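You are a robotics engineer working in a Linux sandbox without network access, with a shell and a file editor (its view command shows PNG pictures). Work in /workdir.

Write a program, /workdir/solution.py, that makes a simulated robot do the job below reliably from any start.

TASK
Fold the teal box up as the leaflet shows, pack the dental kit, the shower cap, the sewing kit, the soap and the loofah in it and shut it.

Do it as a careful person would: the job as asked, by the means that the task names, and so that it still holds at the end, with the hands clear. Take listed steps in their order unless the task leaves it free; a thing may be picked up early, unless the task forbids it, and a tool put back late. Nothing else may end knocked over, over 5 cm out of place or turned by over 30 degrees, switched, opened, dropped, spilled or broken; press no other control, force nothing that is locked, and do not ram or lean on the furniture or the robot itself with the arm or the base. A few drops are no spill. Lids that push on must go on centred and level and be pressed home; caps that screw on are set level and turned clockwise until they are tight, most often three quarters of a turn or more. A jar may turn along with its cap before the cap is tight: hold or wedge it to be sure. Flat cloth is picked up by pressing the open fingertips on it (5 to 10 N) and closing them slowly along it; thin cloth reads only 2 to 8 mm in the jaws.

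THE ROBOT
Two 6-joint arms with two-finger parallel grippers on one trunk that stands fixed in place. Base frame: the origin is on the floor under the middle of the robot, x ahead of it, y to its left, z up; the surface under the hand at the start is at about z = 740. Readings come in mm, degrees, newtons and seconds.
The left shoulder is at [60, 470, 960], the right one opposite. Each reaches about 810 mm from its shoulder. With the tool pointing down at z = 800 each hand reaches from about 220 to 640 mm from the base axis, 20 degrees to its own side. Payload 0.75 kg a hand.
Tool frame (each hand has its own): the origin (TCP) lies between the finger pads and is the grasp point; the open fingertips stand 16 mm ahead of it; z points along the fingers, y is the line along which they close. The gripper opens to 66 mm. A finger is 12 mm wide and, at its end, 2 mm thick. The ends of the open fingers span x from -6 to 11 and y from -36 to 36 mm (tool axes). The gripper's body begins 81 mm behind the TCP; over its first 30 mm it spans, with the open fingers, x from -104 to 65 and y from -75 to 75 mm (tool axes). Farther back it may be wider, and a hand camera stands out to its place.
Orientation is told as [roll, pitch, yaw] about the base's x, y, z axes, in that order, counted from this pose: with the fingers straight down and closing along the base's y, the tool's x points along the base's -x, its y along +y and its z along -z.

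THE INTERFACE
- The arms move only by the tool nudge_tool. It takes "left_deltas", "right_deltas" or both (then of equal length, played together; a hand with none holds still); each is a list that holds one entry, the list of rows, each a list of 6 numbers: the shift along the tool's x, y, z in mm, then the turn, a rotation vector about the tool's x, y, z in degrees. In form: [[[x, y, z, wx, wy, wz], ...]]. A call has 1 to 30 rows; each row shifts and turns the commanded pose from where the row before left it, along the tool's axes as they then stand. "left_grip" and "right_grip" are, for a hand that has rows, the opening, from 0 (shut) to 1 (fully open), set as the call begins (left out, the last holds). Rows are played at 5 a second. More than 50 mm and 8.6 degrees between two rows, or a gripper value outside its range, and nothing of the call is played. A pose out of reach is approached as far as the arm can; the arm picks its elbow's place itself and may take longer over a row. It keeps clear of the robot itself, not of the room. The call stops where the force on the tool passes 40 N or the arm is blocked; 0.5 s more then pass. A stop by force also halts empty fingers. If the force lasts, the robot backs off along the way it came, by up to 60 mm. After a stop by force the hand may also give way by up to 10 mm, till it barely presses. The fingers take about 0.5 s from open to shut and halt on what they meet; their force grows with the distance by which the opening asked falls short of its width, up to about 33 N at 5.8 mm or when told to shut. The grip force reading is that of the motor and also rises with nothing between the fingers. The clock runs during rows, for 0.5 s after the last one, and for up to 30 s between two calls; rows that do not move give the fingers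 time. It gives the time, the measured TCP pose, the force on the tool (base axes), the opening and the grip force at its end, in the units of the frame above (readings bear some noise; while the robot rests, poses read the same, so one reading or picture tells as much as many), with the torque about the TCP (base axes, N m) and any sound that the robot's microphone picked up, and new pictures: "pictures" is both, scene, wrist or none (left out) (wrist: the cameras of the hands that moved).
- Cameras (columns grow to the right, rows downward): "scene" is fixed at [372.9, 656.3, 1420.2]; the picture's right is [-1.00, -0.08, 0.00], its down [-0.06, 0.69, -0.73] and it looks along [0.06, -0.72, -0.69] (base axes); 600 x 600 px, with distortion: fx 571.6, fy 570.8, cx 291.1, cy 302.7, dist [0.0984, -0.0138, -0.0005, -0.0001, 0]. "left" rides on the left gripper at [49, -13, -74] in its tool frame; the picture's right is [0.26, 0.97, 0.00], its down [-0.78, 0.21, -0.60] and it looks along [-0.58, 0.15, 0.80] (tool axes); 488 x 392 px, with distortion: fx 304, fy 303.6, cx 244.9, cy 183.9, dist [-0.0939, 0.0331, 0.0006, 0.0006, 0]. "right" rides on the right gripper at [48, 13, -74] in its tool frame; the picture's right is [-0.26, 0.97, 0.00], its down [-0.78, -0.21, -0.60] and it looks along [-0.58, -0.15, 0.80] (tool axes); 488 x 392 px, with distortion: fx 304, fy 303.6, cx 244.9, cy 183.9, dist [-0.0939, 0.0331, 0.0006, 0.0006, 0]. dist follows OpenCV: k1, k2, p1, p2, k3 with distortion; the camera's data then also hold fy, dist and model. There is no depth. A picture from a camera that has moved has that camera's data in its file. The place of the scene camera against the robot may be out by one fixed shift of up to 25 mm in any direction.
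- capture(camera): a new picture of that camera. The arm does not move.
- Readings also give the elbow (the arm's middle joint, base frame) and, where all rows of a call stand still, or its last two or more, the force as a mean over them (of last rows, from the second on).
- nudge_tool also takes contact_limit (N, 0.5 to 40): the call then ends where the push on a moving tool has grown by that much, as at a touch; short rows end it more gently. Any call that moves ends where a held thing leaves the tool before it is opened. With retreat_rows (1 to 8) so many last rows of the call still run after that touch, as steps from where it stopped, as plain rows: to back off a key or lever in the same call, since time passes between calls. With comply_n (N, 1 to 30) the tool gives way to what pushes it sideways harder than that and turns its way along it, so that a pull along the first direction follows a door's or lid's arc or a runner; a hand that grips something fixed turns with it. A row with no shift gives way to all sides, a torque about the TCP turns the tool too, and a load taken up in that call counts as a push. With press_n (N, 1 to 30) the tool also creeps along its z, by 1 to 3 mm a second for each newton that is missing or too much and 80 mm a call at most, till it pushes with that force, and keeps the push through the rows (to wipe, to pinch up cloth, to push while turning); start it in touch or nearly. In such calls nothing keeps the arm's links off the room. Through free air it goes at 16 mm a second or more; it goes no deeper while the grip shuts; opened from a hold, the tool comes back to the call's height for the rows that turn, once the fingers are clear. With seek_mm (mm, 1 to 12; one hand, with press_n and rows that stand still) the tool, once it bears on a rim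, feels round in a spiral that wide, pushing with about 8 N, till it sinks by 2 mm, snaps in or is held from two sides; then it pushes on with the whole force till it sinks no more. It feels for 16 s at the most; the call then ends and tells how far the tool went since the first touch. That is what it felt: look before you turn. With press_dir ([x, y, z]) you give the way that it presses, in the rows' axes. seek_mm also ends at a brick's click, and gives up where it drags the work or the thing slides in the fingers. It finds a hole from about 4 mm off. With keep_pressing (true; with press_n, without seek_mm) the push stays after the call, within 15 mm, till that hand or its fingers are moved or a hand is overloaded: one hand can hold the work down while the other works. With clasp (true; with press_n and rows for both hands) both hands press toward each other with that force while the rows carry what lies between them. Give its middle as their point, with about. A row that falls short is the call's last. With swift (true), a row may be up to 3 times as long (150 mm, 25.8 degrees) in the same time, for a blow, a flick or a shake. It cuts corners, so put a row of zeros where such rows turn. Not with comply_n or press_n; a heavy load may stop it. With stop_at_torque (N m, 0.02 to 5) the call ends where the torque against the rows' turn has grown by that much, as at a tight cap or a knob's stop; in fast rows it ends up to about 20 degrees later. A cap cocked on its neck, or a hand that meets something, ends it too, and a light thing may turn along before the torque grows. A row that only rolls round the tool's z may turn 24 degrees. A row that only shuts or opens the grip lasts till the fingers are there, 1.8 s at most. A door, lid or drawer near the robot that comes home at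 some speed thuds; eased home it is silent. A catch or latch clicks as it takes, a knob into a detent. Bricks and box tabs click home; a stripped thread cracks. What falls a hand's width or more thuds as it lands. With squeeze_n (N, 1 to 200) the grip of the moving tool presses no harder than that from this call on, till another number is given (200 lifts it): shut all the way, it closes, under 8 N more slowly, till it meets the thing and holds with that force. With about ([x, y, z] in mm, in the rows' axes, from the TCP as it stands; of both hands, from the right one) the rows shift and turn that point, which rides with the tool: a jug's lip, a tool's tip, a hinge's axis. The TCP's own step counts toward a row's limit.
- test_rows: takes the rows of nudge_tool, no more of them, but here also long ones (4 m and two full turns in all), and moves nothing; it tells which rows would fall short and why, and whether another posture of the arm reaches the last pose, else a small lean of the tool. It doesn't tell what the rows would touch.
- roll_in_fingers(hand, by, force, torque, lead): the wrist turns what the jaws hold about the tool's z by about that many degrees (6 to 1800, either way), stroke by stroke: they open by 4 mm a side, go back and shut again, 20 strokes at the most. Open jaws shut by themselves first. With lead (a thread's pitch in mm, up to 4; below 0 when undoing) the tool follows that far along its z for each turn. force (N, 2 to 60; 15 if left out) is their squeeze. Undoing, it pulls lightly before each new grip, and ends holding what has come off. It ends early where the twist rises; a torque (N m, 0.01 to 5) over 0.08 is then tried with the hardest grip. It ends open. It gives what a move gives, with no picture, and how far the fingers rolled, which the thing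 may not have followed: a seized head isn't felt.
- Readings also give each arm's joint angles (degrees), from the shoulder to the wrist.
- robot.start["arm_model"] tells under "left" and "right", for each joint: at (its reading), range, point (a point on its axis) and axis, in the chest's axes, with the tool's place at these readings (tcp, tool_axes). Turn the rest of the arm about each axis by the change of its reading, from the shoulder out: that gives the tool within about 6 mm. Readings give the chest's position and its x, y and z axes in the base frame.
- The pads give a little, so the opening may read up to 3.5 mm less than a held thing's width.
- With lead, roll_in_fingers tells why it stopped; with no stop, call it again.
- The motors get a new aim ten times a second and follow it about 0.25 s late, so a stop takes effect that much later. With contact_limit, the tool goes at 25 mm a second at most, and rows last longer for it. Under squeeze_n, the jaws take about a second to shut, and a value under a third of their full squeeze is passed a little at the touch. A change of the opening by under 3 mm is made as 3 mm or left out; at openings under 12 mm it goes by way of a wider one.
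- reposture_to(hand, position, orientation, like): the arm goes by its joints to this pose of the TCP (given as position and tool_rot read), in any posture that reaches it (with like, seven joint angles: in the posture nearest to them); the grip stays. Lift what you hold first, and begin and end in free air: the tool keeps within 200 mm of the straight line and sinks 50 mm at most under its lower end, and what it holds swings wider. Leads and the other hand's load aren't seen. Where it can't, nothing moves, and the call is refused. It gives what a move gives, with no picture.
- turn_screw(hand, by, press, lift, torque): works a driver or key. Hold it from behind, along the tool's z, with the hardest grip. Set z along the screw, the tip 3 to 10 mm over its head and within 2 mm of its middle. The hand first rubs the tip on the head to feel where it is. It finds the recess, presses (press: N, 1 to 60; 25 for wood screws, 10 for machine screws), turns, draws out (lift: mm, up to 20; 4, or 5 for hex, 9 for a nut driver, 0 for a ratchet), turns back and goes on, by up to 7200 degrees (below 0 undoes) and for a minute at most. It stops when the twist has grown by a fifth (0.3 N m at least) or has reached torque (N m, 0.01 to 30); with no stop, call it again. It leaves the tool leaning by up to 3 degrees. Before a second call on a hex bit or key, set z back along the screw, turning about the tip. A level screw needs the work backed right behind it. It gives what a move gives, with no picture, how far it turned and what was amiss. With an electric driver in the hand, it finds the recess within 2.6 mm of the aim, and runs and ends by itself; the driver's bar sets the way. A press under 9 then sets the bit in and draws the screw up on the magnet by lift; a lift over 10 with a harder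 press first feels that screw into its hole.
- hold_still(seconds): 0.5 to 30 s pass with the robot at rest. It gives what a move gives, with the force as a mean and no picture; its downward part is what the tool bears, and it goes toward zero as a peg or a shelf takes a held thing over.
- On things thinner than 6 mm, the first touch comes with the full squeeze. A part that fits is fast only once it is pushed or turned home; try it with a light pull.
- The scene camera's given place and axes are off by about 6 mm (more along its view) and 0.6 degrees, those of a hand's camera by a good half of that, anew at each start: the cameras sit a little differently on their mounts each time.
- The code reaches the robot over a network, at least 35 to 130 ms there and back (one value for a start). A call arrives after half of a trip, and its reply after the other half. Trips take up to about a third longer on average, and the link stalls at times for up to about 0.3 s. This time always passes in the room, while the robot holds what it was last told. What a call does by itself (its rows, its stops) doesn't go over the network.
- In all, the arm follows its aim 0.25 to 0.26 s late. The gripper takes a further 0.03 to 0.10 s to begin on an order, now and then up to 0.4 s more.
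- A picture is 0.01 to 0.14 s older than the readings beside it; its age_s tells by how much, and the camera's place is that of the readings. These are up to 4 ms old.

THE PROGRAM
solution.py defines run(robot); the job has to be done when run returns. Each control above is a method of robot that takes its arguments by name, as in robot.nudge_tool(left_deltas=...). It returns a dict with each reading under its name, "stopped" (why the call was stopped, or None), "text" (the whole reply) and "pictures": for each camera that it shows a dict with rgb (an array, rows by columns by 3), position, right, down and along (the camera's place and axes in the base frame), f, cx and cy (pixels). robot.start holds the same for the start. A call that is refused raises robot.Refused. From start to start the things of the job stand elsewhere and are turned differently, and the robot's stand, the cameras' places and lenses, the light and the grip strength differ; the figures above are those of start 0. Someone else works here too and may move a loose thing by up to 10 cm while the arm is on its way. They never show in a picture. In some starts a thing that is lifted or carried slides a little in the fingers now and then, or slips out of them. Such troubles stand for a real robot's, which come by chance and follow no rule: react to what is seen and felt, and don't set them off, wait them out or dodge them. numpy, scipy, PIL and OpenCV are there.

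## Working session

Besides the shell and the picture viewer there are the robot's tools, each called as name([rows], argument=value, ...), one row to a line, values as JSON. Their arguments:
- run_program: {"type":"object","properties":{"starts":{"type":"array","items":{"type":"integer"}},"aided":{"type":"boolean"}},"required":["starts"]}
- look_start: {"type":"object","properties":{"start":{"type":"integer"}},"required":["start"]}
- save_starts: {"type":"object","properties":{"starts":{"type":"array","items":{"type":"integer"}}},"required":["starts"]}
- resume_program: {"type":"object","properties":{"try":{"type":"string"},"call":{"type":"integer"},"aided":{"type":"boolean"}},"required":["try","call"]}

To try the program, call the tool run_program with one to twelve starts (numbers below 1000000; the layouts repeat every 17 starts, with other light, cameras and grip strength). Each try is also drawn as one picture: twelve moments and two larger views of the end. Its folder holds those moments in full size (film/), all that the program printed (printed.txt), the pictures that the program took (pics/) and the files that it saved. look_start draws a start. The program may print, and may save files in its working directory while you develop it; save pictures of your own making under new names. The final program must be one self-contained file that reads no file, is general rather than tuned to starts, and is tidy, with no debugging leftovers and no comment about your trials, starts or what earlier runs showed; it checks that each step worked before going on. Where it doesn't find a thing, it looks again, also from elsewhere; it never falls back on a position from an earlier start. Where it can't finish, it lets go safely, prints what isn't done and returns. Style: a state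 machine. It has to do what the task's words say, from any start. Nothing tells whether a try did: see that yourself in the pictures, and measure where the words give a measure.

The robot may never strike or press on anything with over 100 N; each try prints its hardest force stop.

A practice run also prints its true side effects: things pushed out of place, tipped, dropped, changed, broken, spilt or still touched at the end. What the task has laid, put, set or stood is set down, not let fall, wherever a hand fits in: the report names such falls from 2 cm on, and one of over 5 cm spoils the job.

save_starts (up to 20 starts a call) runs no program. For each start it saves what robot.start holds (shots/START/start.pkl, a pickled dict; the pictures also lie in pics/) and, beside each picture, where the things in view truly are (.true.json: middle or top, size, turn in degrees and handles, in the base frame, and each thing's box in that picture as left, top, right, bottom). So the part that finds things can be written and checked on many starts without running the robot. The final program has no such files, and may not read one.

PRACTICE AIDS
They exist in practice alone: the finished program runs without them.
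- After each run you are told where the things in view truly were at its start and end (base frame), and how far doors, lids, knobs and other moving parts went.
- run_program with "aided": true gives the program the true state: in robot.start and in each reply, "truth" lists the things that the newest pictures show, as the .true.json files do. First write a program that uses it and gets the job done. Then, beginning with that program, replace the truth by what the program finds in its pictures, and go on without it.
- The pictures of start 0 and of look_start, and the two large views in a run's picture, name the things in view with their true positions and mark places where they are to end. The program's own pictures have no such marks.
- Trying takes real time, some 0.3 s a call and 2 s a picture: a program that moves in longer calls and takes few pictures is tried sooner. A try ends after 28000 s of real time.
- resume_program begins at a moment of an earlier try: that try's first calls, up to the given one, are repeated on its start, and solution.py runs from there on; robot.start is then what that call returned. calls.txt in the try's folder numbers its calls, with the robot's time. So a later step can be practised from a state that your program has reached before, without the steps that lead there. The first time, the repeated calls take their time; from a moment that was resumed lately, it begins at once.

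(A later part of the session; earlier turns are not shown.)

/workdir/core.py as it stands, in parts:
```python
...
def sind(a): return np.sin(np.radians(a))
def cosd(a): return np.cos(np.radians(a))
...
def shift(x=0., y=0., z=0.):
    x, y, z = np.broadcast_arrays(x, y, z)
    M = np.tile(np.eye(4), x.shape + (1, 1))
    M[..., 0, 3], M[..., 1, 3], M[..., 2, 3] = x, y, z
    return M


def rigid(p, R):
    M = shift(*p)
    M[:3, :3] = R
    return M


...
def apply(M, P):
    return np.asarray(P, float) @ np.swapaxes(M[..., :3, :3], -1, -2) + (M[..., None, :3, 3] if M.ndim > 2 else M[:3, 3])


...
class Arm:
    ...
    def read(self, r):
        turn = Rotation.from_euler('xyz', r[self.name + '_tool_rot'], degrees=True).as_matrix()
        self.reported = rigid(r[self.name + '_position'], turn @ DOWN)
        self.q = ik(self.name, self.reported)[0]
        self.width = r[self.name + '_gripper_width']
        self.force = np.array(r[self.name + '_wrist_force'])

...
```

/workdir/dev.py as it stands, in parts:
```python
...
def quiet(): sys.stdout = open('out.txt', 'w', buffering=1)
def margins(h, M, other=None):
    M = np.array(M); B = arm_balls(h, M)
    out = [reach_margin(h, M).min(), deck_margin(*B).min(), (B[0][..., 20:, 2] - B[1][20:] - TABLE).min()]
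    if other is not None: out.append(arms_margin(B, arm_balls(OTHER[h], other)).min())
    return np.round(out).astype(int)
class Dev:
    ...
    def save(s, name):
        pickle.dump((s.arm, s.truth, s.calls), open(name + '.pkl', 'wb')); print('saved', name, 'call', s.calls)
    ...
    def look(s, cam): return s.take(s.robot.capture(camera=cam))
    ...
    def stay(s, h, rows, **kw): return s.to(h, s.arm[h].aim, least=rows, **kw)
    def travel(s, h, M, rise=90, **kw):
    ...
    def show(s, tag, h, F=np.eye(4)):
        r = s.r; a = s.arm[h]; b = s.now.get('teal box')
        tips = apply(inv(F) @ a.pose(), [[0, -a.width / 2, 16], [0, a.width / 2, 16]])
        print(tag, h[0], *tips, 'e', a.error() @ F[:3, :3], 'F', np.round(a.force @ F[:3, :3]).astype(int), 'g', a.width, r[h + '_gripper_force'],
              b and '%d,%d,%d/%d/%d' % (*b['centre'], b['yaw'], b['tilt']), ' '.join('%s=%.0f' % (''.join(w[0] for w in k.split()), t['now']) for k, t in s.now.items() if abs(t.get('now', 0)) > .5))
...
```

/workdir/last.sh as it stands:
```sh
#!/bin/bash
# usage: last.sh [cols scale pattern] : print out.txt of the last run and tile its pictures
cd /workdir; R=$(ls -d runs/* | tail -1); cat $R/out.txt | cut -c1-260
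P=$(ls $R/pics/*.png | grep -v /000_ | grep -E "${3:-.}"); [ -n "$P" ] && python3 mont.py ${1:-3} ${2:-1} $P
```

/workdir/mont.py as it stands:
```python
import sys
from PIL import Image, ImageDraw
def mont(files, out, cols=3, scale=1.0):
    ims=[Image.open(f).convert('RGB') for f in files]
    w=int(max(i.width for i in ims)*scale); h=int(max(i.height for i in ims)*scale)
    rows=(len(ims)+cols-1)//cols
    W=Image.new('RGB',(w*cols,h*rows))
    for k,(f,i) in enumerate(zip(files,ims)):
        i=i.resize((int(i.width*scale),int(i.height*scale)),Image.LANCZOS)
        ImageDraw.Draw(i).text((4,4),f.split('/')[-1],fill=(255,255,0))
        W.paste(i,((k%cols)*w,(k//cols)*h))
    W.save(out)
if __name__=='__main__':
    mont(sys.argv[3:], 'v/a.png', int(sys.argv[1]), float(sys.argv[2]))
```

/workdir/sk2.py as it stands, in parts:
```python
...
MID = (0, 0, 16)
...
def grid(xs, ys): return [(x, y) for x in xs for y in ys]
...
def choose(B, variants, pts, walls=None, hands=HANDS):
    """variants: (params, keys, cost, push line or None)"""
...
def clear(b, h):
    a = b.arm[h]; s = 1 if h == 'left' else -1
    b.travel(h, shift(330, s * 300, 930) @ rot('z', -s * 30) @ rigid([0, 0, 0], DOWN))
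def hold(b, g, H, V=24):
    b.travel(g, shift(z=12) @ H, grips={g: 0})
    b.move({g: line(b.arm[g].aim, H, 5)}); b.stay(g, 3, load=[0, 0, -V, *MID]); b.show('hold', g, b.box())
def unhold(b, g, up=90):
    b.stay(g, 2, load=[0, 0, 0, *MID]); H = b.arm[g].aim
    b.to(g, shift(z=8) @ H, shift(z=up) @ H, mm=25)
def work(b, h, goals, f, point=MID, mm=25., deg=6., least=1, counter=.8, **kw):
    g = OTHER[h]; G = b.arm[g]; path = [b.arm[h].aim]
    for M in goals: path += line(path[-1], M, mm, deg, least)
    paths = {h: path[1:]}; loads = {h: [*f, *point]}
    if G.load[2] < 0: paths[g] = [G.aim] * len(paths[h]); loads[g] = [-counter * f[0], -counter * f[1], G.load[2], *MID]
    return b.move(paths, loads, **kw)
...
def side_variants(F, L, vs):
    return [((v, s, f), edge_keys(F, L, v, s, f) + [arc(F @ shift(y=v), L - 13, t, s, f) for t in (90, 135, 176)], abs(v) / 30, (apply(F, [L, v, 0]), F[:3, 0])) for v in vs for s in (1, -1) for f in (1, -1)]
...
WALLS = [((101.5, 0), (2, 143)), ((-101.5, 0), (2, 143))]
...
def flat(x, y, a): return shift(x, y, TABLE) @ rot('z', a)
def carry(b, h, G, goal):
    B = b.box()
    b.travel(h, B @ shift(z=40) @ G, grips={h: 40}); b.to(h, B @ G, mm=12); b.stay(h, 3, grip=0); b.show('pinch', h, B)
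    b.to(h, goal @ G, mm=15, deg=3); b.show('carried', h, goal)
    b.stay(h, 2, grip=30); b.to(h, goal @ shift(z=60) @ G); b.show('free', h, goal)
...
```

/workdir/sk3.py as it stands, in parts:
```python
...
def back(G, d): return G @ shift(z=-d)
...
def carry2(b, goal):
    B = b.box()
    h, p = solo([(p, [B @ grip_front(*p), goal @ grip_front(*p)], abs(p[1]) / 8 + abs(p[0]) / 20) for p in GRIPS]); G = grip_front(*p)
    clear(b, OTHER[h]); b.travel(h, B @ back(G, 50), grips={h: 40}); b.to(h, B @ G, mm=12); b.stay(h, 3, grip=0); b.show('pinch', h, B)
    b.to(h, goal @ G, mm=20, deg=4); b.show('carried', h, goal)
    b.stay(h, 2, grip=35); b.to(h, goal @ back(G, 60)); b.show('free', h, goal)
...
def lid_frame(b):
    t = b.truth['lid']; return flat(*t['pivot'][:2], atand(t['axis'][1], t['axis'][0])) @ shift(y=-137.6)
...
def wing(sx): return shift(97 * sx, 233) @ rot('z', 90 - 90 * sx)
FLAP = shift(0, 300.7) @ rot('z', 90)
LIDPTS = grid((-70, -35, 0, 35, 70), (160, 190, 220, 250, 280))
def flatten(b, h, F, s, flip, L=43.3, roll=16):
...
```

```bash
cd /workdir; ./last.sh 3 1 scene | grep -v arrive | cut -c1-170
```

```text
   margins left [ -4 120 190  97]
pinch l [-78.5 -88.3  29. ] [-78.5 -79.5  28.9] e [ 1.1 -0.6 -1.1] F [-2  3  4] g 8.8 20.7 394,46,741/7/0 wt=91 iw=89 fw=90 ls=89 lbe=76 rs=89 rbe=76
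tip40 l [-76.9 -81.4  28.4] [-76.8 -71.4  28.4] e [ 2.8  6.7 -1.6] F [ 4 -4 -7] g 10.0 20.8 393,35,803/3/31 wt=91 iw=89 fw=90 ls=89 lbe=76 rs=89 bw=12 rbe=76
tip80 l [-78.3 -91.9  33.1] [-78.  -70.7  32.9] e [1.7 1.9 3. ] F [ 0 -6  0] g 21.2 21.1 388,3,832/-1/47 wt=91 iw=89 fw=90 ls=89 lbe=76 rs=89 bw=14 rbe=76
tip88 l [ -75.4 -107.3   30.4] [-75.2 -85.4  29.4] e [  4.5 -12.5  -0.2] F [  3 -17  -2] g 22.0 20.8 390,15,840/0/53 wt=85 iw=96 fw=90 ls=89 lbe=77 rs=89 bw=18 rbe=77
tip96 l [ -74.5 -122.1   25.1] [-74.1 -99.6  23.4] e [  5.7 -26.5  -5.8] F [  2 -27  -8] g 22.5 20.9 391,25,847/1/60 wt=73 iw=107 fw=90 ls=88 lbe=79 rs=88 bw=22 rbe=79
back l [-79.7 -85.7  31.8] [-79.8 -76.5  31.6] e [0.  2.3 1.7] F [-4  3  8] g 9.2 20.9 384,-79,812/1/45 wt=62 iw=117 fw=90 ls=88 lbe=83 rs=88 bw=36 rbe=83
free l [ -79.  -100.4   89.7] [-78.5 -55.2  89.4] e [ 1.   5.4 -0.5] F [ 4 -3 -7] g 45.2 0.1 385,-107,741/1/0 wt=48 lbe=76 iw=65 ls=85 fw=52 llw=1 bw=22 l=13
saved tipped call 214
[ 384.8 -111.6]
choose left (0, 1, -1) ((-70, 220), 225, 20, 0) margin 24
hold r [-66.2 212.1   5.2] [-66.2 212.1   5.2] e [3.6 2.5 0.3] F [ 1  2 20] g 0.0 14.8 384,-101,780/1/23 llw=1 l=6 lbe=76 bw=17 rbe=76 ls=85 rs=87 lfe=83
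   margins left [ -5 118 130  83]
table l [51.6  6.5  0.5] [-13.   17.4   7. ] e [ 1.9  0.8 -0.5] F [ 0  0 11] g 65.8 0.0 385,-101,780/1/23 llw=1 l=6 lbe=76 bw=17 rbe=76 ls=85 rs=87
edge l [41.3  6.8  0.5] [-23.5  16.7   8. ] e [-0.7  0.6 -0.3] F [17 -7  6] g 66.0 0.3 385,-101,780/1/23 llw=1 l=6 lbe=76 bw=17 rbe=76 ls=85 rs=87
roll l [41.1  7.3  0.8] [-23.3  19.3   8.2] e [-0.9  1.3 -0.5] F [17 -7  2] g 66.0 0.1 385,-101,780/1/23 rlw=2 llw=1 l=6 lbe=76 bw=17 rbe=76 ls=85 rs=87
roll l [41.2  7.3  1.4] [-23.   20.8   8.4] e [-0.8  1.6 -0.8] F [18 -6  2] g 66.0 0.4 385,-101,780/1/23 rlw=4 llw=1 l=6 lbe=76 bw=17 rbe=76 ls=85 rs=87
walk l [39.5  7.2  1.4] [-25.4  -1.8   8.8] e [-2.2  1.6 -1.9] F [15 -4 -1] g 66.0 0.4 385,-101,780/1/23 rlw=4 llw=1 l=6 lbe=76 bw=17 rbe=76 ls=85 rs=87
th55 l [24.7 10.3 30.1] [-38.9   3.6  46.3] e [-0.6  4.5 -4.3] F [16 -5 -3] g 66.0 0.1 386,-100,780/2/23 rlw=48 llw=1 l=6 lbe=76 bw=17 rbe=76 ls=85 rs=87
arc78 l [12.2 11.4 31.1] [-53.3  12.9  38.9] e [ 3.9  5.1 -1.3] F [14 -4 -1] g 66.0 0.0 386,-100,780/2/23 rlw=68 llw=1 l=6 lbe=76 bw=17 rbe=76 ls=84 rs=87
arc115 l [-9.9 10.8 26.9] [-74.9  13.6  38.2] e [ 1.7  4.8 -3.9] F [-2  5  4] g 66.0 0.1 386,-100,780/2/23 rlw=105 llw=1 l=6 lbe=76 bw=17 rbe=76 ls=84 rs=87
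arc145 l [-23.6  10.4  16.5] [-86.1  14.7  37.2] e [ 0.9  4.4 -4.5] F [-4  5  6] g 66.0 0.1 386,-100,780/2/23 rlw=145 llw=1 l=6 lbe=76 bw=17 rbe=76 ls=84 rs=87
arc176 l [-28.1  10.1   6.5] [-86.7  14.5  32. ] e [3.3 4.  0.4] F [-1  4 18] g 64.0 0.1 386,-100,780/2/23 rlw=172 llw=1 l=6 lbe=76 bw=17 rbe=76 ls=84 rs=87
held l [-28.1  10.1   6.5] [-86.7  14.5  32. ] e [3.3 4.  0.4] F [-1  3 19] g 64.0 0.0 386,-100,780/2/23 rlw=172 llw=1 l=6 lbe=76 bw=17 rbe=76 ls=84 rs=87
free l [ 8.1  9.  83.9] [-57.4  11.4  91.5] e [ 0.8  3.1 -3.8] F [ 1 -1 -5] g 66.0 0.1 386,-100,780/2/23 llw=1 l=6 rlw=98 lbe=76 bw=17 rbe=76 ls=84 rs=87
saved wing1 call 237
choose left (0, -1, -1) ((35, 220), 270, 35, 180) margin 4
hold r [ 39.2 217.3   9.5] [ 39.2 217.3   9.5] e [2.9 2.7 3.4] F [-1 -1 23] g 0.0 15.5 387,-103,777/2/21 l=6 rlw=98 bw=15 rbe=76 llw=1 lbe=76 rs=87 ls=84
   >> left hand out of reach, approached as far as the arm can: row 1 (row 1: the arm would meet the robot's body; short by 5.0 mm and 0.0 degrees)
```

```bash
cd /workdir
cat > an11.py <<'EOF'
from sk3 import *
import io, contextlib
for x,y,a in ((400,-120,0),(390,-130,-10),(370,-130,-10),(430,-120,10),(450,-120,20),(420,-130,5)):
  B=flat(x,y,a); print(x,y,a)
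  for F,vs in ((wing(1),(-25,0,25)),(wing(-1),(-25,0,25)),(FLAP,(-50,0,50))):
    choose(B, side_variants(F, 43.3, vs), LIDPTS, WALLS)
EOF
python3 an11.py
```

```text
400 -120 0
choose left (25, 1, -1) ((-35, 250), 225, 35, 0) margin 16
choose left (0, -1, -1) ((35, 160), 225, 20, 90) margin 23
choose left (0, -1, 1) ((0, 160), 270, 35, 0) margin 35
390 -130 -10
choose left (25, 1, -1) ((-70, 250), 270, 20, 270) margin -29
choose left (0, -1, -1) ((35, 160), 270, 20, 90) margin 23
choose left (0, -1, 1) ((0, 160), 270, 35, 0) margin 35
370 -130 -10
choose left (0, 1, -1) ((-70, 220), 0, 0, 270) margin -29
choose left (25, -1, -1) ((70, 160), 270, 20, 180) margin 26
choose left (0, -1, 1) ((0, 160), 270, 35, 0) margin 35
430 -120 10
choose left (25, 1, 1) ((-70, 250), 225, 20, 90) margin 25
choose right (25, 1, -1) ((70, 220), 45, 20, 0) margin 18
choose left (0, -1, 1) ((0, 160), 270, 35, 0) margin 35
450 -120 20
choose left (0, 1, 1) ((-70, 220), 180, 20, 270) margin 27
choose right (25, 1, -1) ((70, 220), 90, 20, 270) margin 11
choose left (0, -1, -1) ((0, 160), 270, 35, 0) margin 35
420 -130 5
choose left (25, 1, -1) ((-70, 250), 225, 20, 0) margin 19
choose right (25, 1, 1) ((70, 220), 45, 20, 0) margin 24
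choose left (0, -1, 1) ((0, 160), 270, 35, 0) margin 35
```

```bash
cd /workdir && cat >> sk3.py <<'EOF'
def do_lid_part(b, F, vs):
    h, (v, s, f), H = choose(lid_frame(b), side_variants(F, 43.3, vs), LIDPTS, WALLS)
    clear(b, h); hold(b, OTHER[h], H, 20); flatten(b, h, lid_frame(b) @ F @ shift(y=v), s, f); unhold(b, OTHER[h]); clear(b, h)
def on_lid(bw, lc, s=163.1, d=0): return shift(0, 86.5 + 51.1 * cosd(bw) + s * cosd(bw + lc) + d * sind(bw + lc), 1.5 + 51.1 * sind(bw) + s * sind(bw + lc) - d * cosd(bw + lc))
def flap_grip(bw, lc, lean, x, f, w=16): return on_lid(bw, lc) @ rot('x', lean) @ pad(rot('z', 90), 0, -x, w, point=MID, flip=f)
RAISE = [(0, 0, 0), (15, 5, 10), (30, 10, 20), (45, 14, 30), (60, 16, 40), (75, 18, 45), (90, 20, 50)]
def raise_lid(b):
    var = [((x, f), [flap_grip(*k, x, f) for k in RAISE], abs(x) / 30, None) for x in (-50, 0, 50) for f in (1, -1)]
    h, (x, f), H = choose(b.box(), var, grid((-40, 0, 40), (-50, -20, 10)), WALLS + [((0, -83), (100, 5))])
    clear(b, h); hold(b, OTHER[h], H, 15); B = b.box()
    b.travel(h, B @ flap_grip(0, 0, 0, x, f, 60), grips={h: 40}); b.to(h, B @ flap_grip(0, 0, 0, x, f), mm=12); b.stay(h, 3, grip=0); b.show('pinch', h, B)
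    for k in RAISE[1:]:
        b.to(h, B @ flap_grip(*k, x, f), mm=15, deg=4); b.show('up', h, B)
    b.look('scene')
    b.to(h, *[B @ flap_grip(*k, x, f) for k in ((70, 14, 48), (50, 8, 50))], mm=15, deg=4); b.show('back', h, B)
    b.stay(h, 2, grip=50); b.to(h, B @ flap_grip(50, 8, 50, x, f, 70)); b.show('free', h, B)
    unhold(b, OTHER[h]); clear(b, h)
def closer(bw, lc, x, f, lean): return on_lid(bw, lc, 145, 1.5) @ pad(rot('z', 90), 0, -x, 0, lean, flip=f)
CLOSE = [(35, 0, 45), (55, 5, 35), (75, 10, 25), (90, 18, 20), (90, 30, 20), (90, 42, 20), (90, 52, 20)]
def close_lid(b):
    var = [((x, f), [closer(bw, lc, x, f, l) for bw, lc, l in CLOSE], abs(x) / 30, None) for x in (-50, 0, 50) for f in (1, -1)]
    B = b.box(); h = 'left'; g = 'right'
    H = B @ shift(0, -25, 5) @ rot('x', 40) @ rot('z', 90) @ rigid([0, 0, 16], DOWN)
    x, f = max(((margins(h, B @ np.array(v[1]), H).min() - v[2], v[0]) for v in var))[1]; print(x, f, margins(g, [H]))
    clear(b, h); hold(b, g, H, 15); B = b.box()
    b.travel(h, B @ closer(35, 0, x, f, 45), grips={h: 66}, rise=230)
    for bw, lc, l in CLOSE[1:]:
        b.to(h, B @ closer(bw, lc, x, f, l), mm=15, deg=4); b.show('close', h, B)
    b.look('scene'); b.stay(g, 2, load=[0, 0, 0, *MID]); b.to(g, back(H, 130)); b.save('half')
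    for lc in (60, 68, 74, 80, 85, 90):
        b.to(h, B @ closer(90, lc, x, f, 10), mm=8, deg=4); b.show('close%d' % lc, h, B)
    for n in (6, 14):
        b.stay(h, 4, load=[0, 0, -n, 0, 33 * f, 16]); b.show('press', h, B)
    b.look('scene')
    b.to(h, B @ closer(90, 80, x, f, 10), load=[0, 0, 0, *MID], mm=8); b.show('off', h, B)
    b.to(h, B @ closer(90, 40, x, f, 10)); b.show('off', h, B); b.look('scene')
EOF
cat > solution.py <<'EOF'
import sys; sys.path.insert(0, '/workdir')
from sk3 import *
def run(robot):
    quiet()
    b = Dev(robot, state=pickle.load(open('/workdir/runs/053_start7/home.pkl', 'rb')))
    carry2(b, flat(420, -125, 5)); clear(b, 'right'); b.look('scene'); b.save('carried'); print(lid_frame(b)[:2, 3])
    do_lid_part(b, wing(1), (-25, 0, 25)); b.save('wing1')
    do_lid_part(b, wing(-1), (-25, 0, 25)); b.save('wing2')
    do_lid_part(b, FLAP, (-50, 0, 50)); b.save('flap'); b.look('scene')
    raise_lid(b); b.save('raised'); b.look('scene')
    close_lid(b)
EOF
python3 - <<'EOF'
import sys; sys.path.insert(0,'/workdir')
from sk3 import *
B=flat(420,-125,5)
var = [((x, f), [flap_grip(*k, x, f) for k in RAISE], abs(x) / 30, None) for x in (-50, 0, 50) for f in (1, -1)]
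choose(B, var, grid((-40, 0, 40), (-50, -20, 10)), WALLS + [((0, -83), (100, 5))])
H = B @ shift(0, -25, 5) @ rot('x', 40) @ rot('z', 90) @ rigid([0, 0, 16], DOWN); print(margins('right',[H]), H[:3,0], H[:3,2])
for x in (-50,0,50):
  for f in (1,-1): print(x,f,margins('left', [B@closer(bw, lc, x, f, l) for bw, lc, l in CLOSE+[(90,90,10)]], H))
print(closer(35,0,0,1,45)[:3], flap_grip(90,20,50,0,1)[:3])
EOF
```

```text
choose right (-50, -1) ((0, 10), 0, 0, 270) margin -94
[ 78 150  93] [ 0.1 -0.8 -0.6] [-0.1  0.6 -0.8]
-50 1 [-131   93  168  -14]
-50 -1 [-131   93  168  -19]
0 1 [-150   93  168  -33]
0 -1 [-150   93  168  -33]
50 1 [-172   93  168  -19]
50 -1 [-172   93  168  -14]
[[ -1.    0.   -0.   -0. ]
 [  0.    0.7  -0.7 236. ]
 [  0.   -0.7  -0.7 147.4]] [[ -1.    0.    0.    0. ]
 [  0.    0.6   0.8   6.2]
 [  0.    0.8  -0.6 226.4]]
```

```bash
cd /workdir && cat >> sk3.py <<'EOF'
def poke(P, x, lean, roll, yaw): return P @ shift(x) @ rot('x', -lean) @ rot('y', roll) @ rot('z', yaw) @ rigid([0, 0, 16], DOWN)
def on_flap(bw, lc, r=9): return on_lid(bw, lc, 163.1 + 1.5 - .15 * r, -r)
RAISE = [(0, 0), (4, 6), (15, 14), (30, 18), (45, 22), (60, 24), (75, 25), (90, 25)]
def raise_lid(b):
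    var = [((x, r, y), [poke(on_flap(*k), x, 35, r, y) for k in RAISE], abs(x) / 30 + abs(r) / 10, None) for x in (-50, 0, 50) for r in (-25, 0, 25) for y in (90, 270)]
    h, (x, r, y), H = choose(b.box(), var, grid((-40, 0, 40), (-50, -20, 10)), WALLS + [((0, -83), (100, 5))])
    clear(b, h); hold(b, OTHER[h], H, 15); B = b.box(); P = lambda *k: B @ poke(on_flap(*k), x, 35, r, y)
    b.travel(h, B @ shift(y=12) @ inv(B) @ P(0, 0), grips={h: 0})
    def f(a, n, t): return B[:3, :3] @ [0, -n * cosd(a) - t * sind(a), -n * sind(a) + t * cosd(a)]
    work(b, h, [P(0, 0)], f(0, 4, 0), mm=4); b.show('touch', h, B)
    for k in RAISE[1:]:
        work(b, h, [P(*k)], f(sum(k), 3.5, 1.3), mm=12, deg=4); b.show('up', h, B)
    b.look('scene')
    work(b, h, [P(75, 18), P(60, 10), P(45, 5), B @ poke(on_lid(45, 5, 200), x, 35, r, y)], [0, 0, 0], mm=20); b.show('back', h, B)
    unhold(b, OTHER[h]); clear(b, h)
CLOSE = [(20, 0, 195, 50), (20, 0, 145, 50), (40, 0, 145, 50), (60, 5, 145, 45), (75, 10, 145, 45), (90, 18, 145, 45), (90, 30, 145, 45), (90, 42, 145, 45), (90, 52, 145, 45), (90, 90, 145, 45)]
def close_lid(b):
    def C(bw, lc, s, l, x, r, y): return poke(on_lid(bw, lc, s, 1.5), x, l, r, y)
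    B = b.box(); h = 'left'; g = 'right'
    H = B @ shift(0, -25, 5) @ rot('x', 40) @ rot('z', 90) @ rigid([0, 0, 16], DOWN)
    o = max(((min(25, margins(h, [B @ C(*k, *o) for k in CLOSE]).min(), margins(h, [B @ C(*k, *o) for k in CLOSE[:-1]], H).min()) - abs(o[0]) / 30 - abs(o[1]) / 10, o) for o in itertools.product((-50, 0, 50), (-25, 0, 25), (90, 270)))); print(o); o = o[1]
    clear(b, h); hold(b, g, H, 15); B = b.box()
    b.travel(h, B @ C(*CLOSE[0], *o), grips={h: 0}, rise=200)
    for k in CLOSE[1:-1]:
        b.to(h, B @ C(*k, *o), mm=15, deg=4); b.show('close', h, B)
    b.look('scene'); b.stay(g, 2, load=[0, 0, 0, *MID]); b.to(g, back(H, 130)); b.save('half')
    for lc in (60, 68, 74, 80, 85, 90):
        b.to(h, B @ C(90, lc, 145, 45, *o), mm=8, deg=4); b.show('close%d' % lc, h, B)
    for n in (6, 14):
        b.stay(h, 4, load=[0, 0, -n, *MID]); b.show('press', h, B)
    b.look('scene')
    b.to(h, B @ C(90, 80, 145, 45, *o), load=[0, 0, 0, *MID], mm=8); b.show('off', h, B)
    b.to(h, B @ C(90, 30, 145, 45, *o)); b.show('off', h, B); b.look('scene')
EOF
python3 - <<'EOF'
import sys; sys.path.insert(0,'/workdir')
from sk3 import *
B=flat(420,-125,5)
var = [((x, r, y), [poke(on_flap(*k), x, 35, r, y) for k in RAISE], abs(x) / 30 + abs(r) / 10, None) for x in (-50, 0, 50) for r in (-25, 0, 25) for y in (90, 270)]
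choose(B, var, grid((-40, 0, 40), (-50, -20, 10)), WALLS + [((0, -83), (100, 5))])
H = B @ shift(0, -25, 5) @ rot('x', 40) @ rot('z', 90) @ rigid([0, 0, 16], DOWN)
def C(bw, lc, s, l, x, r, y): return poke(on_lid(bw, lc, s, 1.5), x, l, r, y)
for o in itertools.product((-50, 0), (-25, 0), (90, 270)): print(o, margins('left', [B @ C(*k, *o) for k in CLOSE]), margins('left', [B @ C(*k, *o) for k in CLOSE[:-1]], H))
print(poke(on_flap(0,0),0,35,0,90)[:3]); print(apply(poke(on_flap(0,0),0,35,0,90),HAND_BALLS[:,:3])[:,2]-HAND_BALLS[:,3]);print(apply(poke(on_flap(0,0),0,35,0,270),HAND_BALLS[:,:3])[:,2]-HAND_BALLS[:,3])
EOF
```

```text
choose left (-50, 0, 270) ((0, 10), 315, 20, 0) margin 26
(-50, -25, 90) [-65  52  49] [-65  52  49  -5]
(-50, -25, 270) [-65  53 124] [-65  53 129  -5]
(-50, 0, 90) [-2 94 57] [ 30  94  57 -14]
(-50, 0, 270) [ -2  96 134] [ 30  96 138 -14]
(0, -25, 90) [-39 101  49] [-39 101  49  -4]
(0, -25, 270) [-36 102 124] [-36 102 129  -4]
(0, 0, 90) [-42  82  57] [  6 121  57   0]
(0, 0, 270) [-42  82 134] [  6 121 138   0]
[[ -0.   -1.    0.    0. ]
 [ -0.8   0.   -0.6 310. ]
 [  0.6  -0.   -0.8  23.6]]
[ 10.1  42.9  69.2  38.2 102.2  69.5  88.4  89.3  40.3 117.4  10.1  42.9  69.2  38.2 102.2  69.5  88.4  89.3  40.3 117.4  41.7  77.6 113.8 106.  126.7 162.9]
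[ 10.1  25.7  41.7  66.9  71.2  89.   91.9  89.3  40.3  55.4  10.1  25.7  41.7  66.9  71.2  89.   91.9  89.3  40.3  55.4 151.9 146.4 142.4 106.  124.4 161.8]
```

```bash
cd /workdir && sed -i "s/    H = B @ shift(0, -25, 5) @ rot('x', 40) @ rot('z', 90) @ rigid(\[0, 0, 16\], DOWN)\n    o/XX/" sk3.py && python3 - <<'EOF'
s=open('/workdir/sk3.py').read()
i=s.rindex("H = B @ shift(0, -25, 5) @ rot('x', 40)")
s=s[:i]+s[i:].replace("shift(0, -25, 5) @ rot('x', 40)","shift(30, -22, 5) @ rot('x', 44)",1)
open('/workdir/sk3.py','w').write(s)
EOF
```

```text
(no output)
```

resume_program(try="runs/053_start7", call=199, aided=true)

```text
start 7: the program ran to its end; ended at 698 s after 125 calls; force stops 0; side effects: none; picture: runs/055_start7/film.png
truly, at the start (base frame, mm): teal box middle [379.0, 50.0, 741.0], turned 11.0 degrees; dental kit middle [334.0, -379.0, 758.0], turned 101.0 degrees; teal box inside top [379.0, 52.0, 743.0], turned 11.0 degrees; shower cap middle [424.0, -411.0, 758.0], turned 101.0 degrees; sewing kit middle [406.0, -317.0, 756.0], turned 101.0 degrees; soap middle [510.0, -395.0, 757.0], turned 101.0 degrees; loofah middle [492.0, -300.0, 759.0], turned 101.0 degrees; teal box left front ear middle [277.0, -85.0, 741.0], turned to -0.0 degrees (shut 90.0, open 0.0); teal box left side middle [255.0, 25.0, 741.0], turned to 0.0 degrees (shut 90.0, open 0.0); teal box front wall middle [402.0, -60.0, 741.0], turned to -0.0 degrees (shut 90.0, open 0.0); teal box wall top middle [407.0, -88.0, 741.0], turned to -0.0 degrees (shut 90.0, open 0.0); teal box inner wall middle [413.0, -116.0, 741.0], turned to -0.0 degrees (shut 90.0, open 0.0); teal box left back ear middle [233.0, 135.0, 741.0], turned to 0.0 degrees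 (shut 90.0, open 0.0); teal box back wall middle [357.0, 160.0, 741.0], turned to -0.0 degrees (shut 90.0, open 0.0); teal box right front ear middle [526.0, -35.0, 741.0], turned to -0.0 degrees (shut 90.0, open 0.0); teal box right side middle [504.0, 75.0, 741.0], turned to 0.0 degrees (shut 90.0, open 0.0)
truly, at the end (base frame, mm): teal box middle [423.0, -155.0, 742.0], turned 4.0 degrees; dental kit middle [334.0, -379.0, 758.0], turned 101.0 degrees; teal box inside top [422.0, -153.0, 743.0], turned 4.0 degrees; shower cap middle [424.0, -411.0, 758.0], turned 101.0 degrees; teal box wall top middle [429.0, -238.0, 792.0], turned to 91.6 degrees (shut 90.0, open 0.0); teal box front wall middle [429.0, -241.0, 767.0], turned to 89.4 degrees (shut 90.0, open 0.0); teal box inner wall middle [429.0, -234.0, 767.0], turned to 87.6 degrees (shut 90.0, open 0.0); teal box right side middle [524.0, -147.0, 767.0], turned to 89.4 degrees (shut 90.0, open 0.0); sundries board middle [425.0, -362.0, 744.0], turned 101.0 degrees; teal box left back ear middle [342.0, -70.0, 767.0], turned to 75.6 degrees (shut 90.0, open 0.0); teal box left side middle [321.0, -162.0, 767.0], turned to 89.4 degrees (shut 90.0, open 0.0); teal box right back ear middle [490.0, -59.0, 767.0], turned to 75.5 degrees (shut 90.0, open 0.0); teal box back wall middle [414.0, -43.0, 742.0], turned to -0.0 degrees (shut 90.0, open 0.0); teal box left lid wing middle [312.0, 60.0, 761.0], turned to 98.1 degrees (shut 90.0, open 0.0); teal box lid middle [406.0, 64.0, 741.0], turned to 0.0 degrees (shut 90.0, open 0.0); teal box right lid wing middle [500.0, 75.0, 761.0], turned to 96.1 degrees (shut 90.0, open 0.0)
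truly, parts that move: teal box left front ear turns from 90 (shut) to 0 (open) degrees: -0 at the start, -0 to -0 on the way, -0 at the end; teal box left side turns from 90 (shut) to 0 (open) degrees: 0 at the start, 0 to 89.4 on the way, 89.4 at the end; teal box front wall turns from 90 (shut) to 0 (open) degrees: -0 at the start, -0 to 89.5 on the way, 89.4 at the end; teal box wall top turns from 90 (shut) to 0 (open) degrees: -0 at the start, -0 to 91.6 on the way, 91.6 at the end; teal box inner wall turns from 90 (shut) to 0 (open) degrees: -0 at the start, -0 to 89.7 on the way, 87.6 at the end; teal box left back ear turns from 90 (shut) to 0 (open) degrees: 0 at the start, 0 to 75.9 on the way, 75.6 at the end; teal box back wall turns from 90 (shut) to 0 (open) degrees: -0 at the start, -0.7 to -0 on the way, -0 at the end; teal box right front ear turns from 90 (shut) to 0 (open) degrees: -0 at the start, -0 to -0 on the way, -0 at the end
```

```bash
cd /workdir; ./last.sh 3 1 scene | grep -v arrive | grep -vE "^(table|edge|roll|th55|arc78|arc115|arc145|held)" | sed -E 's/ (lbe|rbe)=7[0-9]//g; s/ (ls|rs|fw|iw|wt|lfe|rfe)=(8[89]|9[01])//g' | cut -c1-170
```

```text
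solo (25.0, 'right', 21) (0, 0, -1) [ 40 131 140]
pinch r [  1.8 -88.2  29.3] [  1.8 -79.4  29.4] e [ 1.6 -1.  -0.7] F [2 2 2] g 8.8 21.5 393,50,742/6/0
carried r [  2.3 -84.9  28.6] [  2.2 -76.1  28.8] e [ 2.1  2.3 -1.3] F [ 7  6 -2] g 8.8 20.9 422,-120,742/5/0 bw=-1
free r [   0.2 -101.    84.9] [ -0.  -66.2  85.4] e [-0.  -0.7 -4.8] F [-1  1 -5] g 34.8 0.0 422,-121,742/5/0
saved carried call 208
[ 421.3 -121. ]
choose left (25, 1, -1) ((-35, 250), 225, 35, 0) margin 23
hold r [-32.7 250.2   5.8] [-32.7 250.2   5.8] e [ 3.5  0.1 -0.2] F [ 1  2 20] g 0.0 16.3 422,-121,742/5/0
   margins left [ -6 118 130  67]
walk l [40.3  7.2  1.5] [-24.7  -1.2   9.1] e [-1.3  1.9 -1.4] F [17 -7 -3] g 66.0 0.5 422,-121,742/5/0 rlw=5
arc176 l [-27.8   9.9   6.7] [-86.6  14.3  32.1] e [3.5 4.  0.6] F [ 0  3 19] g 64.2 0.1 423,-120,742/6/0 rlw=172
free l [ 6.8  8.6 83.5] [-58.7  10.8  90.9] e [-0.5  2.6 -4.3] F [ 0 -1 -5] g 66.0 0.0 423,-120,742/6/0 rlw=98
saved wing1 call 231
choose right (25, 1, 1) ((70, 220), 90, 20, 90) margin 17
hold l [ 72.4 216.8   2.7] [ 72.4 216.8   2.7] e [ 1.3 -2.7 -2.1] F [ 1 -1 20] g 0.0 16.9 423,-120,742/6/0 rlw=96
   margins right [-10  28 120  29]
walk r [-20.1  -6.1  13.1] [44.5  4.   4.1] e [ 3.3 -2.2 -0.1] F [15 10  2] g 66.0 0.5 421,-119,742/5/0 rlw=96 llw=4
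arc176 r [-86.7   8.4  38.3] [-27.3   5.5  10. ] e [ 4.1 -1.3  5.1] F [10 14 21] g 65.8 0.0 421,-119,742/5/0 rlw=96 llw=172
free r [-59.1  10.2  93.4] [ 6.2  8.3 83.8] e [-0.5  2.  -2.9] F [-1 -1 -4] g 66.0 0.0 421,-119,742/5/0 rlw=96 llw=98
saved wing2 call 254
choose left (0, -1, 1) ((0, 160), 270, 35, 0) margin 35
hold r [  0.9 159.9   5.1] [  0.9 159.9   5.1] e [ 1.7 -0.3 -0.9] F [-4 -3 23] g 0.0 16.4 422,-119,741/5/0 rlw=96 llw=98
walk l [-18.   -2.8  11. ] [47.2 -9.4  2.7] e [ 5.8 -4.7 -0.4] F [19 10  2] g 66.0 0.5 422,-119,742/5/0 lf=6 rlw=96 llw=98
arc176 l [-89.1 -13.8  36.2] [-29.8  -8.    8.2] e [ 1.8 -2.2  3.2] F [ 9  8 18] g 65.8 0.0 422,-119,742/5/0 lf=172 rlw=96 llw=98
free l [-55.2 -10.   97.3] [10.1 -7.6 88. ] e [ 3.4 -1.2  1.2] F [ 0  0 -4] g 66.0 0.0 422,-119,742/5/0 lf=98 rlw=96 llw=98
saved flap call 276
choose left (-50, 0, 270) ((0, 10), 315, 20, 0) margin 26
hold r [ 3.1 13.3  4.1] [ 3.1 13.3  4.1] e [ 2.8  3.1 -0.6] F [-1 -1 18] g 0.0 16.8 422,-119,741/5/0 lf=98
touch l [-48.  300.5  10.9] [-48.  300.5  10.9] e [ 1.7 -0.1  0.3] F [-2  7  4] g 0.0 16.6 422,-119,741/5/0 lf=128 llw=98
up l [-52.4 290.5  44.9] [-52.4 290.5  44.9] e [-2.6 -5.9  2.4] F [ 0  1 -5] g 0.0 16.6 422,-119,741/5/0 lf=108 llw=98
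up l [-55.4 269.9 103.3] [-55.4 269.9 103.3] e [-5.5 -4.1  1.4] F [ 0  0 -5] g 0.0 16.1 422,-119,741/5/0 lf=98 llw=98
up l [-55.7 230.7 154.3] [-55.7 230.7 154.3] e [-6.  -2.4 -0.3] F [-1  0 -5] g 0.0 16.3 422,-119,741/5/0 llw=98 lf=98
up l [-56.2 178.7 188.9] [-56.2 178.7 188.9] e [-6.4  0.6 -2.6] F [-4  5 -2] g 0.0 16.4 422,-119,741/5/0 llw=98
up l [-56.5 122.3 205.1] [-56.5 122.3 205.1] e [-6.7  2.2 -3.9] F [-5  7  0] g 0.0 16.8 422,-119,741/5/0 llw=98
up l [-55.   65.5 206.1] [-55.   65.5 206.1] e [-5.3  2.9 -3.9] F [-5  9 -2] g 0.0 15.9 422,-119,741/5/0 rlw=96
up l [-51.8  14.1 193.3] [-51.8  14.1 193.3] e [-2.   4.7 -3.4] F [-5 11 -1] g 0.0 16.3 422,-119,741/5/0 rlw=96
back l [-52.6 252.6 190.5] [-52.6 252.6 190.5] e [-2.9  1.6 -0.5] F [ 5 -6 -2] g 0.0 16.3 422,-119,741/5/0 llw=98 lf=98
saved raised call 295
(np.float64(1.3333333333333333), (-50, 0, 270))
hold r [31.4 -9.9  9.4] [31.4 -9.9  9.4] e [2.1 0.7 4.2] F [-8 -2 30] g 0.0 16.4 424,-130,741/5/0 wt=92 lf=97
close l [-49.2 269.4  68.7] [-49.2 269.4  68.7] e [ 0.6 -1.7  1.4] F [-5  3  3] g 0.0 17.0 424,-130,741/5/0 lf=97 wt=92 llw=98
close l [-49.4 237.3 128.1] [-49.4 237.3 128.1] e [ 0.4 -0.3  1.5] F [ 0  1 -5] g 0.0 16.2 424,-130,741/5/0 wt=92 llw=98 lf=97
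close l [-50.7 175.4 178.1] [-50.7 175.4 178.1] e [-0.9  0.8  1.5] F [-4  6  1] g 0.0 16.3 424,-130,741/5/0 wt=92 llw=98
close l [-51.2 115.1 197.7] [-51.2 115.1 197.7] e [-1.5  1.4  2.4] F [-5  7  0] g 0.0 16.1 424,-130,741/5/0 wt=92 llw=98
close l [-51.3  43.8 196.2] [-51.3  43.8 196.2] e [-1.5  0.8  5. ] F [-5  9 -1] g 0.0 16.4 424,-130,741/5/0 wt=92
close l [-49.6  16.6 184.9] [-49.6  16.6 184.9] e [0.1 1.4 5.9] F [-4 10  0] g 0.0 15.9 424,-130,741/5/0 wt=92
close l [-48.9  -8.6 168.6] [-48.9  -8.6 168.6] e [0.8 1.  7.1] F [-6 11  0] g 0.0 16.7 424,-130,741/5/0 wt=92
close l [-50.  -26.9 151. ] [-50.  -26.9 151. ] e [-0.3  0.1  7.8] F [-6 12  0] g 0.0 16.2 424,-130,741/5/0 wt=92
saved half call 312
close60 l [-48.2 -38.4 134.8] [-48.2 -38.4 134.8] e [1.4 0.1 8.2] F [-7 13  1] g 0.0 16.1 423,-155,742/4/0 wt=92 llw=98
close68 l [-47.3 -48.3 117.5] [-47.3 -48.3 117.5] e [ 2.3 -0.8  9. ] F [-7 16  1] g 0.0 16.9 423,-155,742/4/0 wt=92 llw=98
close74 l [-47.6 -53.9 103.8] [-47.6 -53.9 103.8] e [ 2.1 -1.3  9.7] F [-8 15  1] g 0.0 16.2 423,-155,742/4/0 wt=92 llw=98
close80 l [-45.9 -57.8  89.1] [-45.9 -57.8  89.1] e [ 3.8 -1.6  9.6] F [-7 14  2] g 0.0 16.4 423,-155,742/4/0 wt=92 llw=98
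   margins left [ -6 105 146  36]
close85 l [-46.6 -60.5  77.1] [-46.6 -60.5  77.1] e [ 3.  -2.5 10.2] F [-7 14  2] g 0.0 15.9 423,-155,742/4/0 wt=92 llw=98
   margins left [-10 102 134  41]
close90 l [-46.4 -60.9  64.4] [-46.4 -60.9  64.4] e [ 3.3 -2.2 10.2] F [-7 14  4] g 0.0 16.3 423,-155,742/4/0 wt=92 llw=98
   margins left [-10 102 134  44]
press l [-48.  -57.4  49.8] [-48.  -57.4  49.8] e [ 1.8  1.  -4.2] F [-2  3  2] g 0.0 16.4 423,-155,742/4/0 wt=92 llw=98
   margins left [-10 102 134  44]
press l [-52.7 -48.4  27. ] [-52.7 -48.4  27. ] e [ -2.7   9.5 -26.6] F [-2  3  3] g 0.0 16.2 423,-155,742/4/0 wt=92 llw=98
   margins left [ -8 104 140  35]
off l [-47.3 -54.8  77.9] [-47.3 -54.8  77.9] e [ 2.5  1.3 -1.3] F [  8 -17  -5] g 0.0 16.3 423,-155,742/4/0 wt=92 llw=98
off l [-50.7  17.3 179.9] [-50.7  17.3 179.9] e [-0.9  2.1  0.9] F [  7 -13  -2] g 0.0 16.2 423,-155,742/4/0 wt=92 llw=98
```

```bash
cd /workdir
cat >> sk3.py <<'EOF'
LIFT = [(0, 0, 0), (12, 4, 3), (25, 8, 8), (38, 11, 15), (50, 13, 22)]
def raise_lid(b):
    var = [((x, f), [flap_grip(*k, x, f) for k in LIFT], abs(x) / 30, None) for x in (-50, 0, 50) for f in (1, -1)]
    h, (x, f), H = choose(b.box(), var, grid((-40, 0, 40), (-50, -20, 10)), WALLS + [((0, -83), (100, 5))])
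    clear(b, h); hold(b, OTHER[h], H, 15); B = b.box()
    b.travel(h, B @ flap_grip(0, 0, 0, x, f, 60), grips={h: 40}); b.to(h, B @ flap_grip(0, 0, 0, x, f), mm=12); b.stay(h, 3, grip=0); b.show('pinch', h, B)
    for k in LIFT[1:]:
        b.to(h, B @ flap_grip(*k, x, f), mm=15, deg=4); b.show('up', h, B)
    b.to(h, *[B @ flap_grip(*k, x, f) for k in ((38, 8, 22), (26, 3, 22))], mm=15, deg=4); b.show('back', h, B)
    b.stay(h, 2, grip=50); b.to(h, B @ flap_grip(26, 3, 22, x, f, 70)); b.show('free', h, B)
    unhold(b, OTHER[h]); clear(b, h)
CLOSE[:2] = [(12, 0, 195, 55), (12, 0, 145, 55)]
EOF
python3 - <<'EOF'
s=open('/workdir/sk3.py').read()
i=s.rindex("H = B @ shift(30, -22, 5) @ rot('x', 44)")
s=s[:i]+s[i:].replace("shift(30, -22, 5) @ rot('x', 44)","shift(30, -5, 5) @ rot('x', 40)",1).replace("b.to(g, back(H, 130))","b.to(g, shift(z=6) @ back(H, 10), shift(z=15) @ back(H, 130))")
open('/workdir/sk3.py','w').write(s)
EOF
cat > solution.py <<'EOF'
import sys; sys.path.insert(0, '/workdir')
from sk3 import *
def run(robot):
    quiet()
    b = Dev(robot, state=pickle.load(open('/workdir/runs/055_start7/flap.pkl', 'rb')))
    carry2(b, flat(400, -30, 5)); clear(b, 'right'); b.look('scene')
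    raise_lid(b); b.save('raised'); b.look('scene')
    close_lid(b)
EOF
python3 - <<'EOF'
import sys; sys.path.insert(0,'/workdir')
from sk3 import *
B=flat(400,-30,5)
var = [((x, f), [flap_grip(*k, x, f) for k in LIFT], abs(x) / 30, None) for x in (-50, 0, 50) for f in (1, -1)]
choose(B, var, grid((-40, 0, 40), (-50, -20, 10)), WALLS + [((0, -83), (100, 5))])
H = B @ shift(30, -5, 5) @ rot('x', 40) @ rot('z', 90) @ rigid([0, 0, 16], DOWN)
def C(bw, lc, s, l, x, r, y): return poke(on_lid(bw, lc, s, 1.5), x, l, r, y)
for o in itertools.product((-50, 0), (0,25), (90, 270)): print(o, margins('left', [B @ C(*k, *o) for k in CLOSE]), margins('left', [B @ C(*k, *o) for k in CLOSE[:-1]], H))
EOF
```

```text
choose left (0, -1) ((0, -20), 0, 0, 270) margin 40
(-50, 0, 90) [35 63 16] [52 63 16 -5]
(-50, 0, 270) [  5  64 102] [  5  64 102   4]
(-50, 25, 90) [ 19 109   9] [ 57 109   9 -20]
(-50, 25, 270) [ 19 108  94] [ 57 108  94 -20]
(0, 0, 90) [ 47 112  16] [ 69 112  16 -26]
(0, 0, 270) [ 33 113 102] [ 33 113 102 -26]
(0, 25, 90) [-10 103   9] [ 25 130   9 -31]
(0, 25, 270) [-10 103  94] [ 25 130  94 -31]
```

```bash
cd /workdir && echo "del CLOSE[-2]" >> sk3.py && python3 - <<'EOF'
s=open('/workdir/sk3.py').read()
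s=s.replace("for lc in (60, 68, 74, 80, 85, 90):","for lc in (52, 60, 68, 74, 80, 85, 90):")
open('/workdir/sk3.py','w').write(s)
EOF
cat > l2.sh <<'EOF'
#!/bin/bash
cd /workdir; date; ./last.sh ${1:-3} ${2:-1} ${3:-scene} | grep -v arrive | grep -vE "^(table|edge|roll|th55|arc78|arc115|arc145|held)" | sed -E 's/ (ls|rs|fw|iw|wt|lfe|rfe)=(8[89]|9[012])//g; s/^([a-z0-9]+ [lr]) (\[[^]]*\]) \2/\1 \2/' | cut -c1-190
EOF
chmod +x l2.sh
```

```text
(no output)
```

resume_program(try="runs/055_start7", call=276, aided=true)

```text
start 7: the program ran to its end; ended at 724 s after 56 calls; force stops 0; side effects: none; picture: runs/056_start7/film.png
truly, at the start (base frame, mm): teal box middle [379.0, 50.0, 741.0], turned 11.0 degrees; dental kit middle [334.0, -379.0, 758.0], turned 101.0 degrees; teal box inside top [379.0, 52.0, 743.0], turned 11.0 degrees; shower cap middle [424.0, -411.0, 758.0], turned 101.0 degrees; sewing kit middle [406.0, -317.0, 756.0], turned 101.0 degrees; soap middle [510.0, -395.0, 757.0], turned 101.0 degrees; loofah middle [492.0, -300.0, 759.0], turned 101.0 degrees; teal box left front ear middle [277.0, -85.0, 741.0], turned to -0.0 degrees (shut 90.0, open 0.0); teal box left side middle [255.0, 25.0, 741.0], turned to 0.0 degrees (shut 90.0, open 0.0); teal box front wall middle [402.0, -60.0, 741.0], turned to -0.0 degrees (shut 90.0, open 0.0); teal box wall top middle [407.0, -88.0, 741.0], turned to -0.0 degrees (shut 90.0, open 0.0); teal box inner wall middle [413.0, -116.0, 741.0], turned to -0.0 degrees (shut 90.0, open 0.0); teal box left back ear middle [233.0, 135.0, 741.0], turned to 0.0 degrees (shut 90.0, open 0.0); teal box back wall middle [357.0, 160.0, 741.0], turned to -0.0 degrees (shut 90.0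, open 0.0); teal box right front ear middle [526.0, -35.0, 741.0], turned to -0.0 degrees (shut 90.0, open 0.0); teal box right side middle [504.0, 75.0, 741.0], turned to 0.0 degrees (shut 90.0, open 0.0)
truly, at the end (base frame, mm): teal box middle [405.0, -35.0, 741.0], turned 9.0 degrees; dental kit middle [334.0, -379.0, 758.0], turned 101.0 degrees; teal box inside top [405.0, -34.0, 743.0], turned 9.0 degrees; shower cap middle [424.0, -411.0, 758.0], turned 101.0 degrees; sewing kit middle [406.0, -317.0, 756.0], turned 101.0 degrees; soap middle [510.0, -395.0, 757.0], turned 101.0 degrees; loofah middle [492.0, -300.0, 759.0], turned 101.0 degrees; teal box wall top middle [417.0, -118.0, 793.0], turned to 86.1 degrees (shut 90.0, open 0.0); teal box inner wall middle [417.0, -114.0, 768.0], turned to 93.1 degrees (shut 90.0, open 0.0); teal box front wall middle [418.0, -121.0, 767.0], turned to 89.4 degrees (shut 90.0, open 0.0); teal box right side middle [506.0, -20.0, 767.0], turned to 89.0 degrees (shut 90.0, open 0.0); teal box left back ear middle [318.0, 43.0, 768.0], turned to 76.1 degrees (shut 90.0, open 0.0); teal box left side middle [304.0, -50.0, 767.0], turned to 88.9 degrees (shut 90.0, open 0.0); teal box back wall middle [388.0, 76.0, 742.0], turned to 0.0 degrees (shut 90.0, open 0.0); teal box right back ear middle [465.0, 65.0, 767.0], turned to 76.0 degrees (shut 90.0, open 0.0); teal box left lid wing middle [280.0, 164.0, 781.0], turned to 98.1 degrees (shut 90.0, open 0.0)
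truly, parts that move: teal box left front ear turns from 90 (shut) to 0 (open) degrees: -0 at the start, -0 to -0 on the way, -0 at the end; teal box left side turns from 90 (shut) to 0 (open) degrees: 0 at the start, 0 to 89.3 on the way, 88.9 at the end; teal box front wall turns from 90 (shut) to 0 (open) degrees: -0 at the start, -0 to 89.5 on the way, 89.4 at the end; teal box wall top turns from 90 (shut) to 0 (open) degrees: -0 at the start, -0 to 91 on the way, 86.1 at the end; teal box inner wall turns from 90 (shut) to 0 (open) degrees: -0 at the start, -0 to 93.1 on the way, 93.1 at the end; teal box left back ear turns from 90 (shut) to 0 (open) degrees: 0 at the start, 0 to 76.2 on the way, 76.1 at the end; teal box back wall turns from 90 (shut) to 0 (open) degrees: -0 at the start, -0.7 to 17.1 on the way, 0 at the end; teal box right front ear turns from 90 (shut) to 0 (open) degrees: -0 at the start, -0 to -0 on the way, -0 at the end
```

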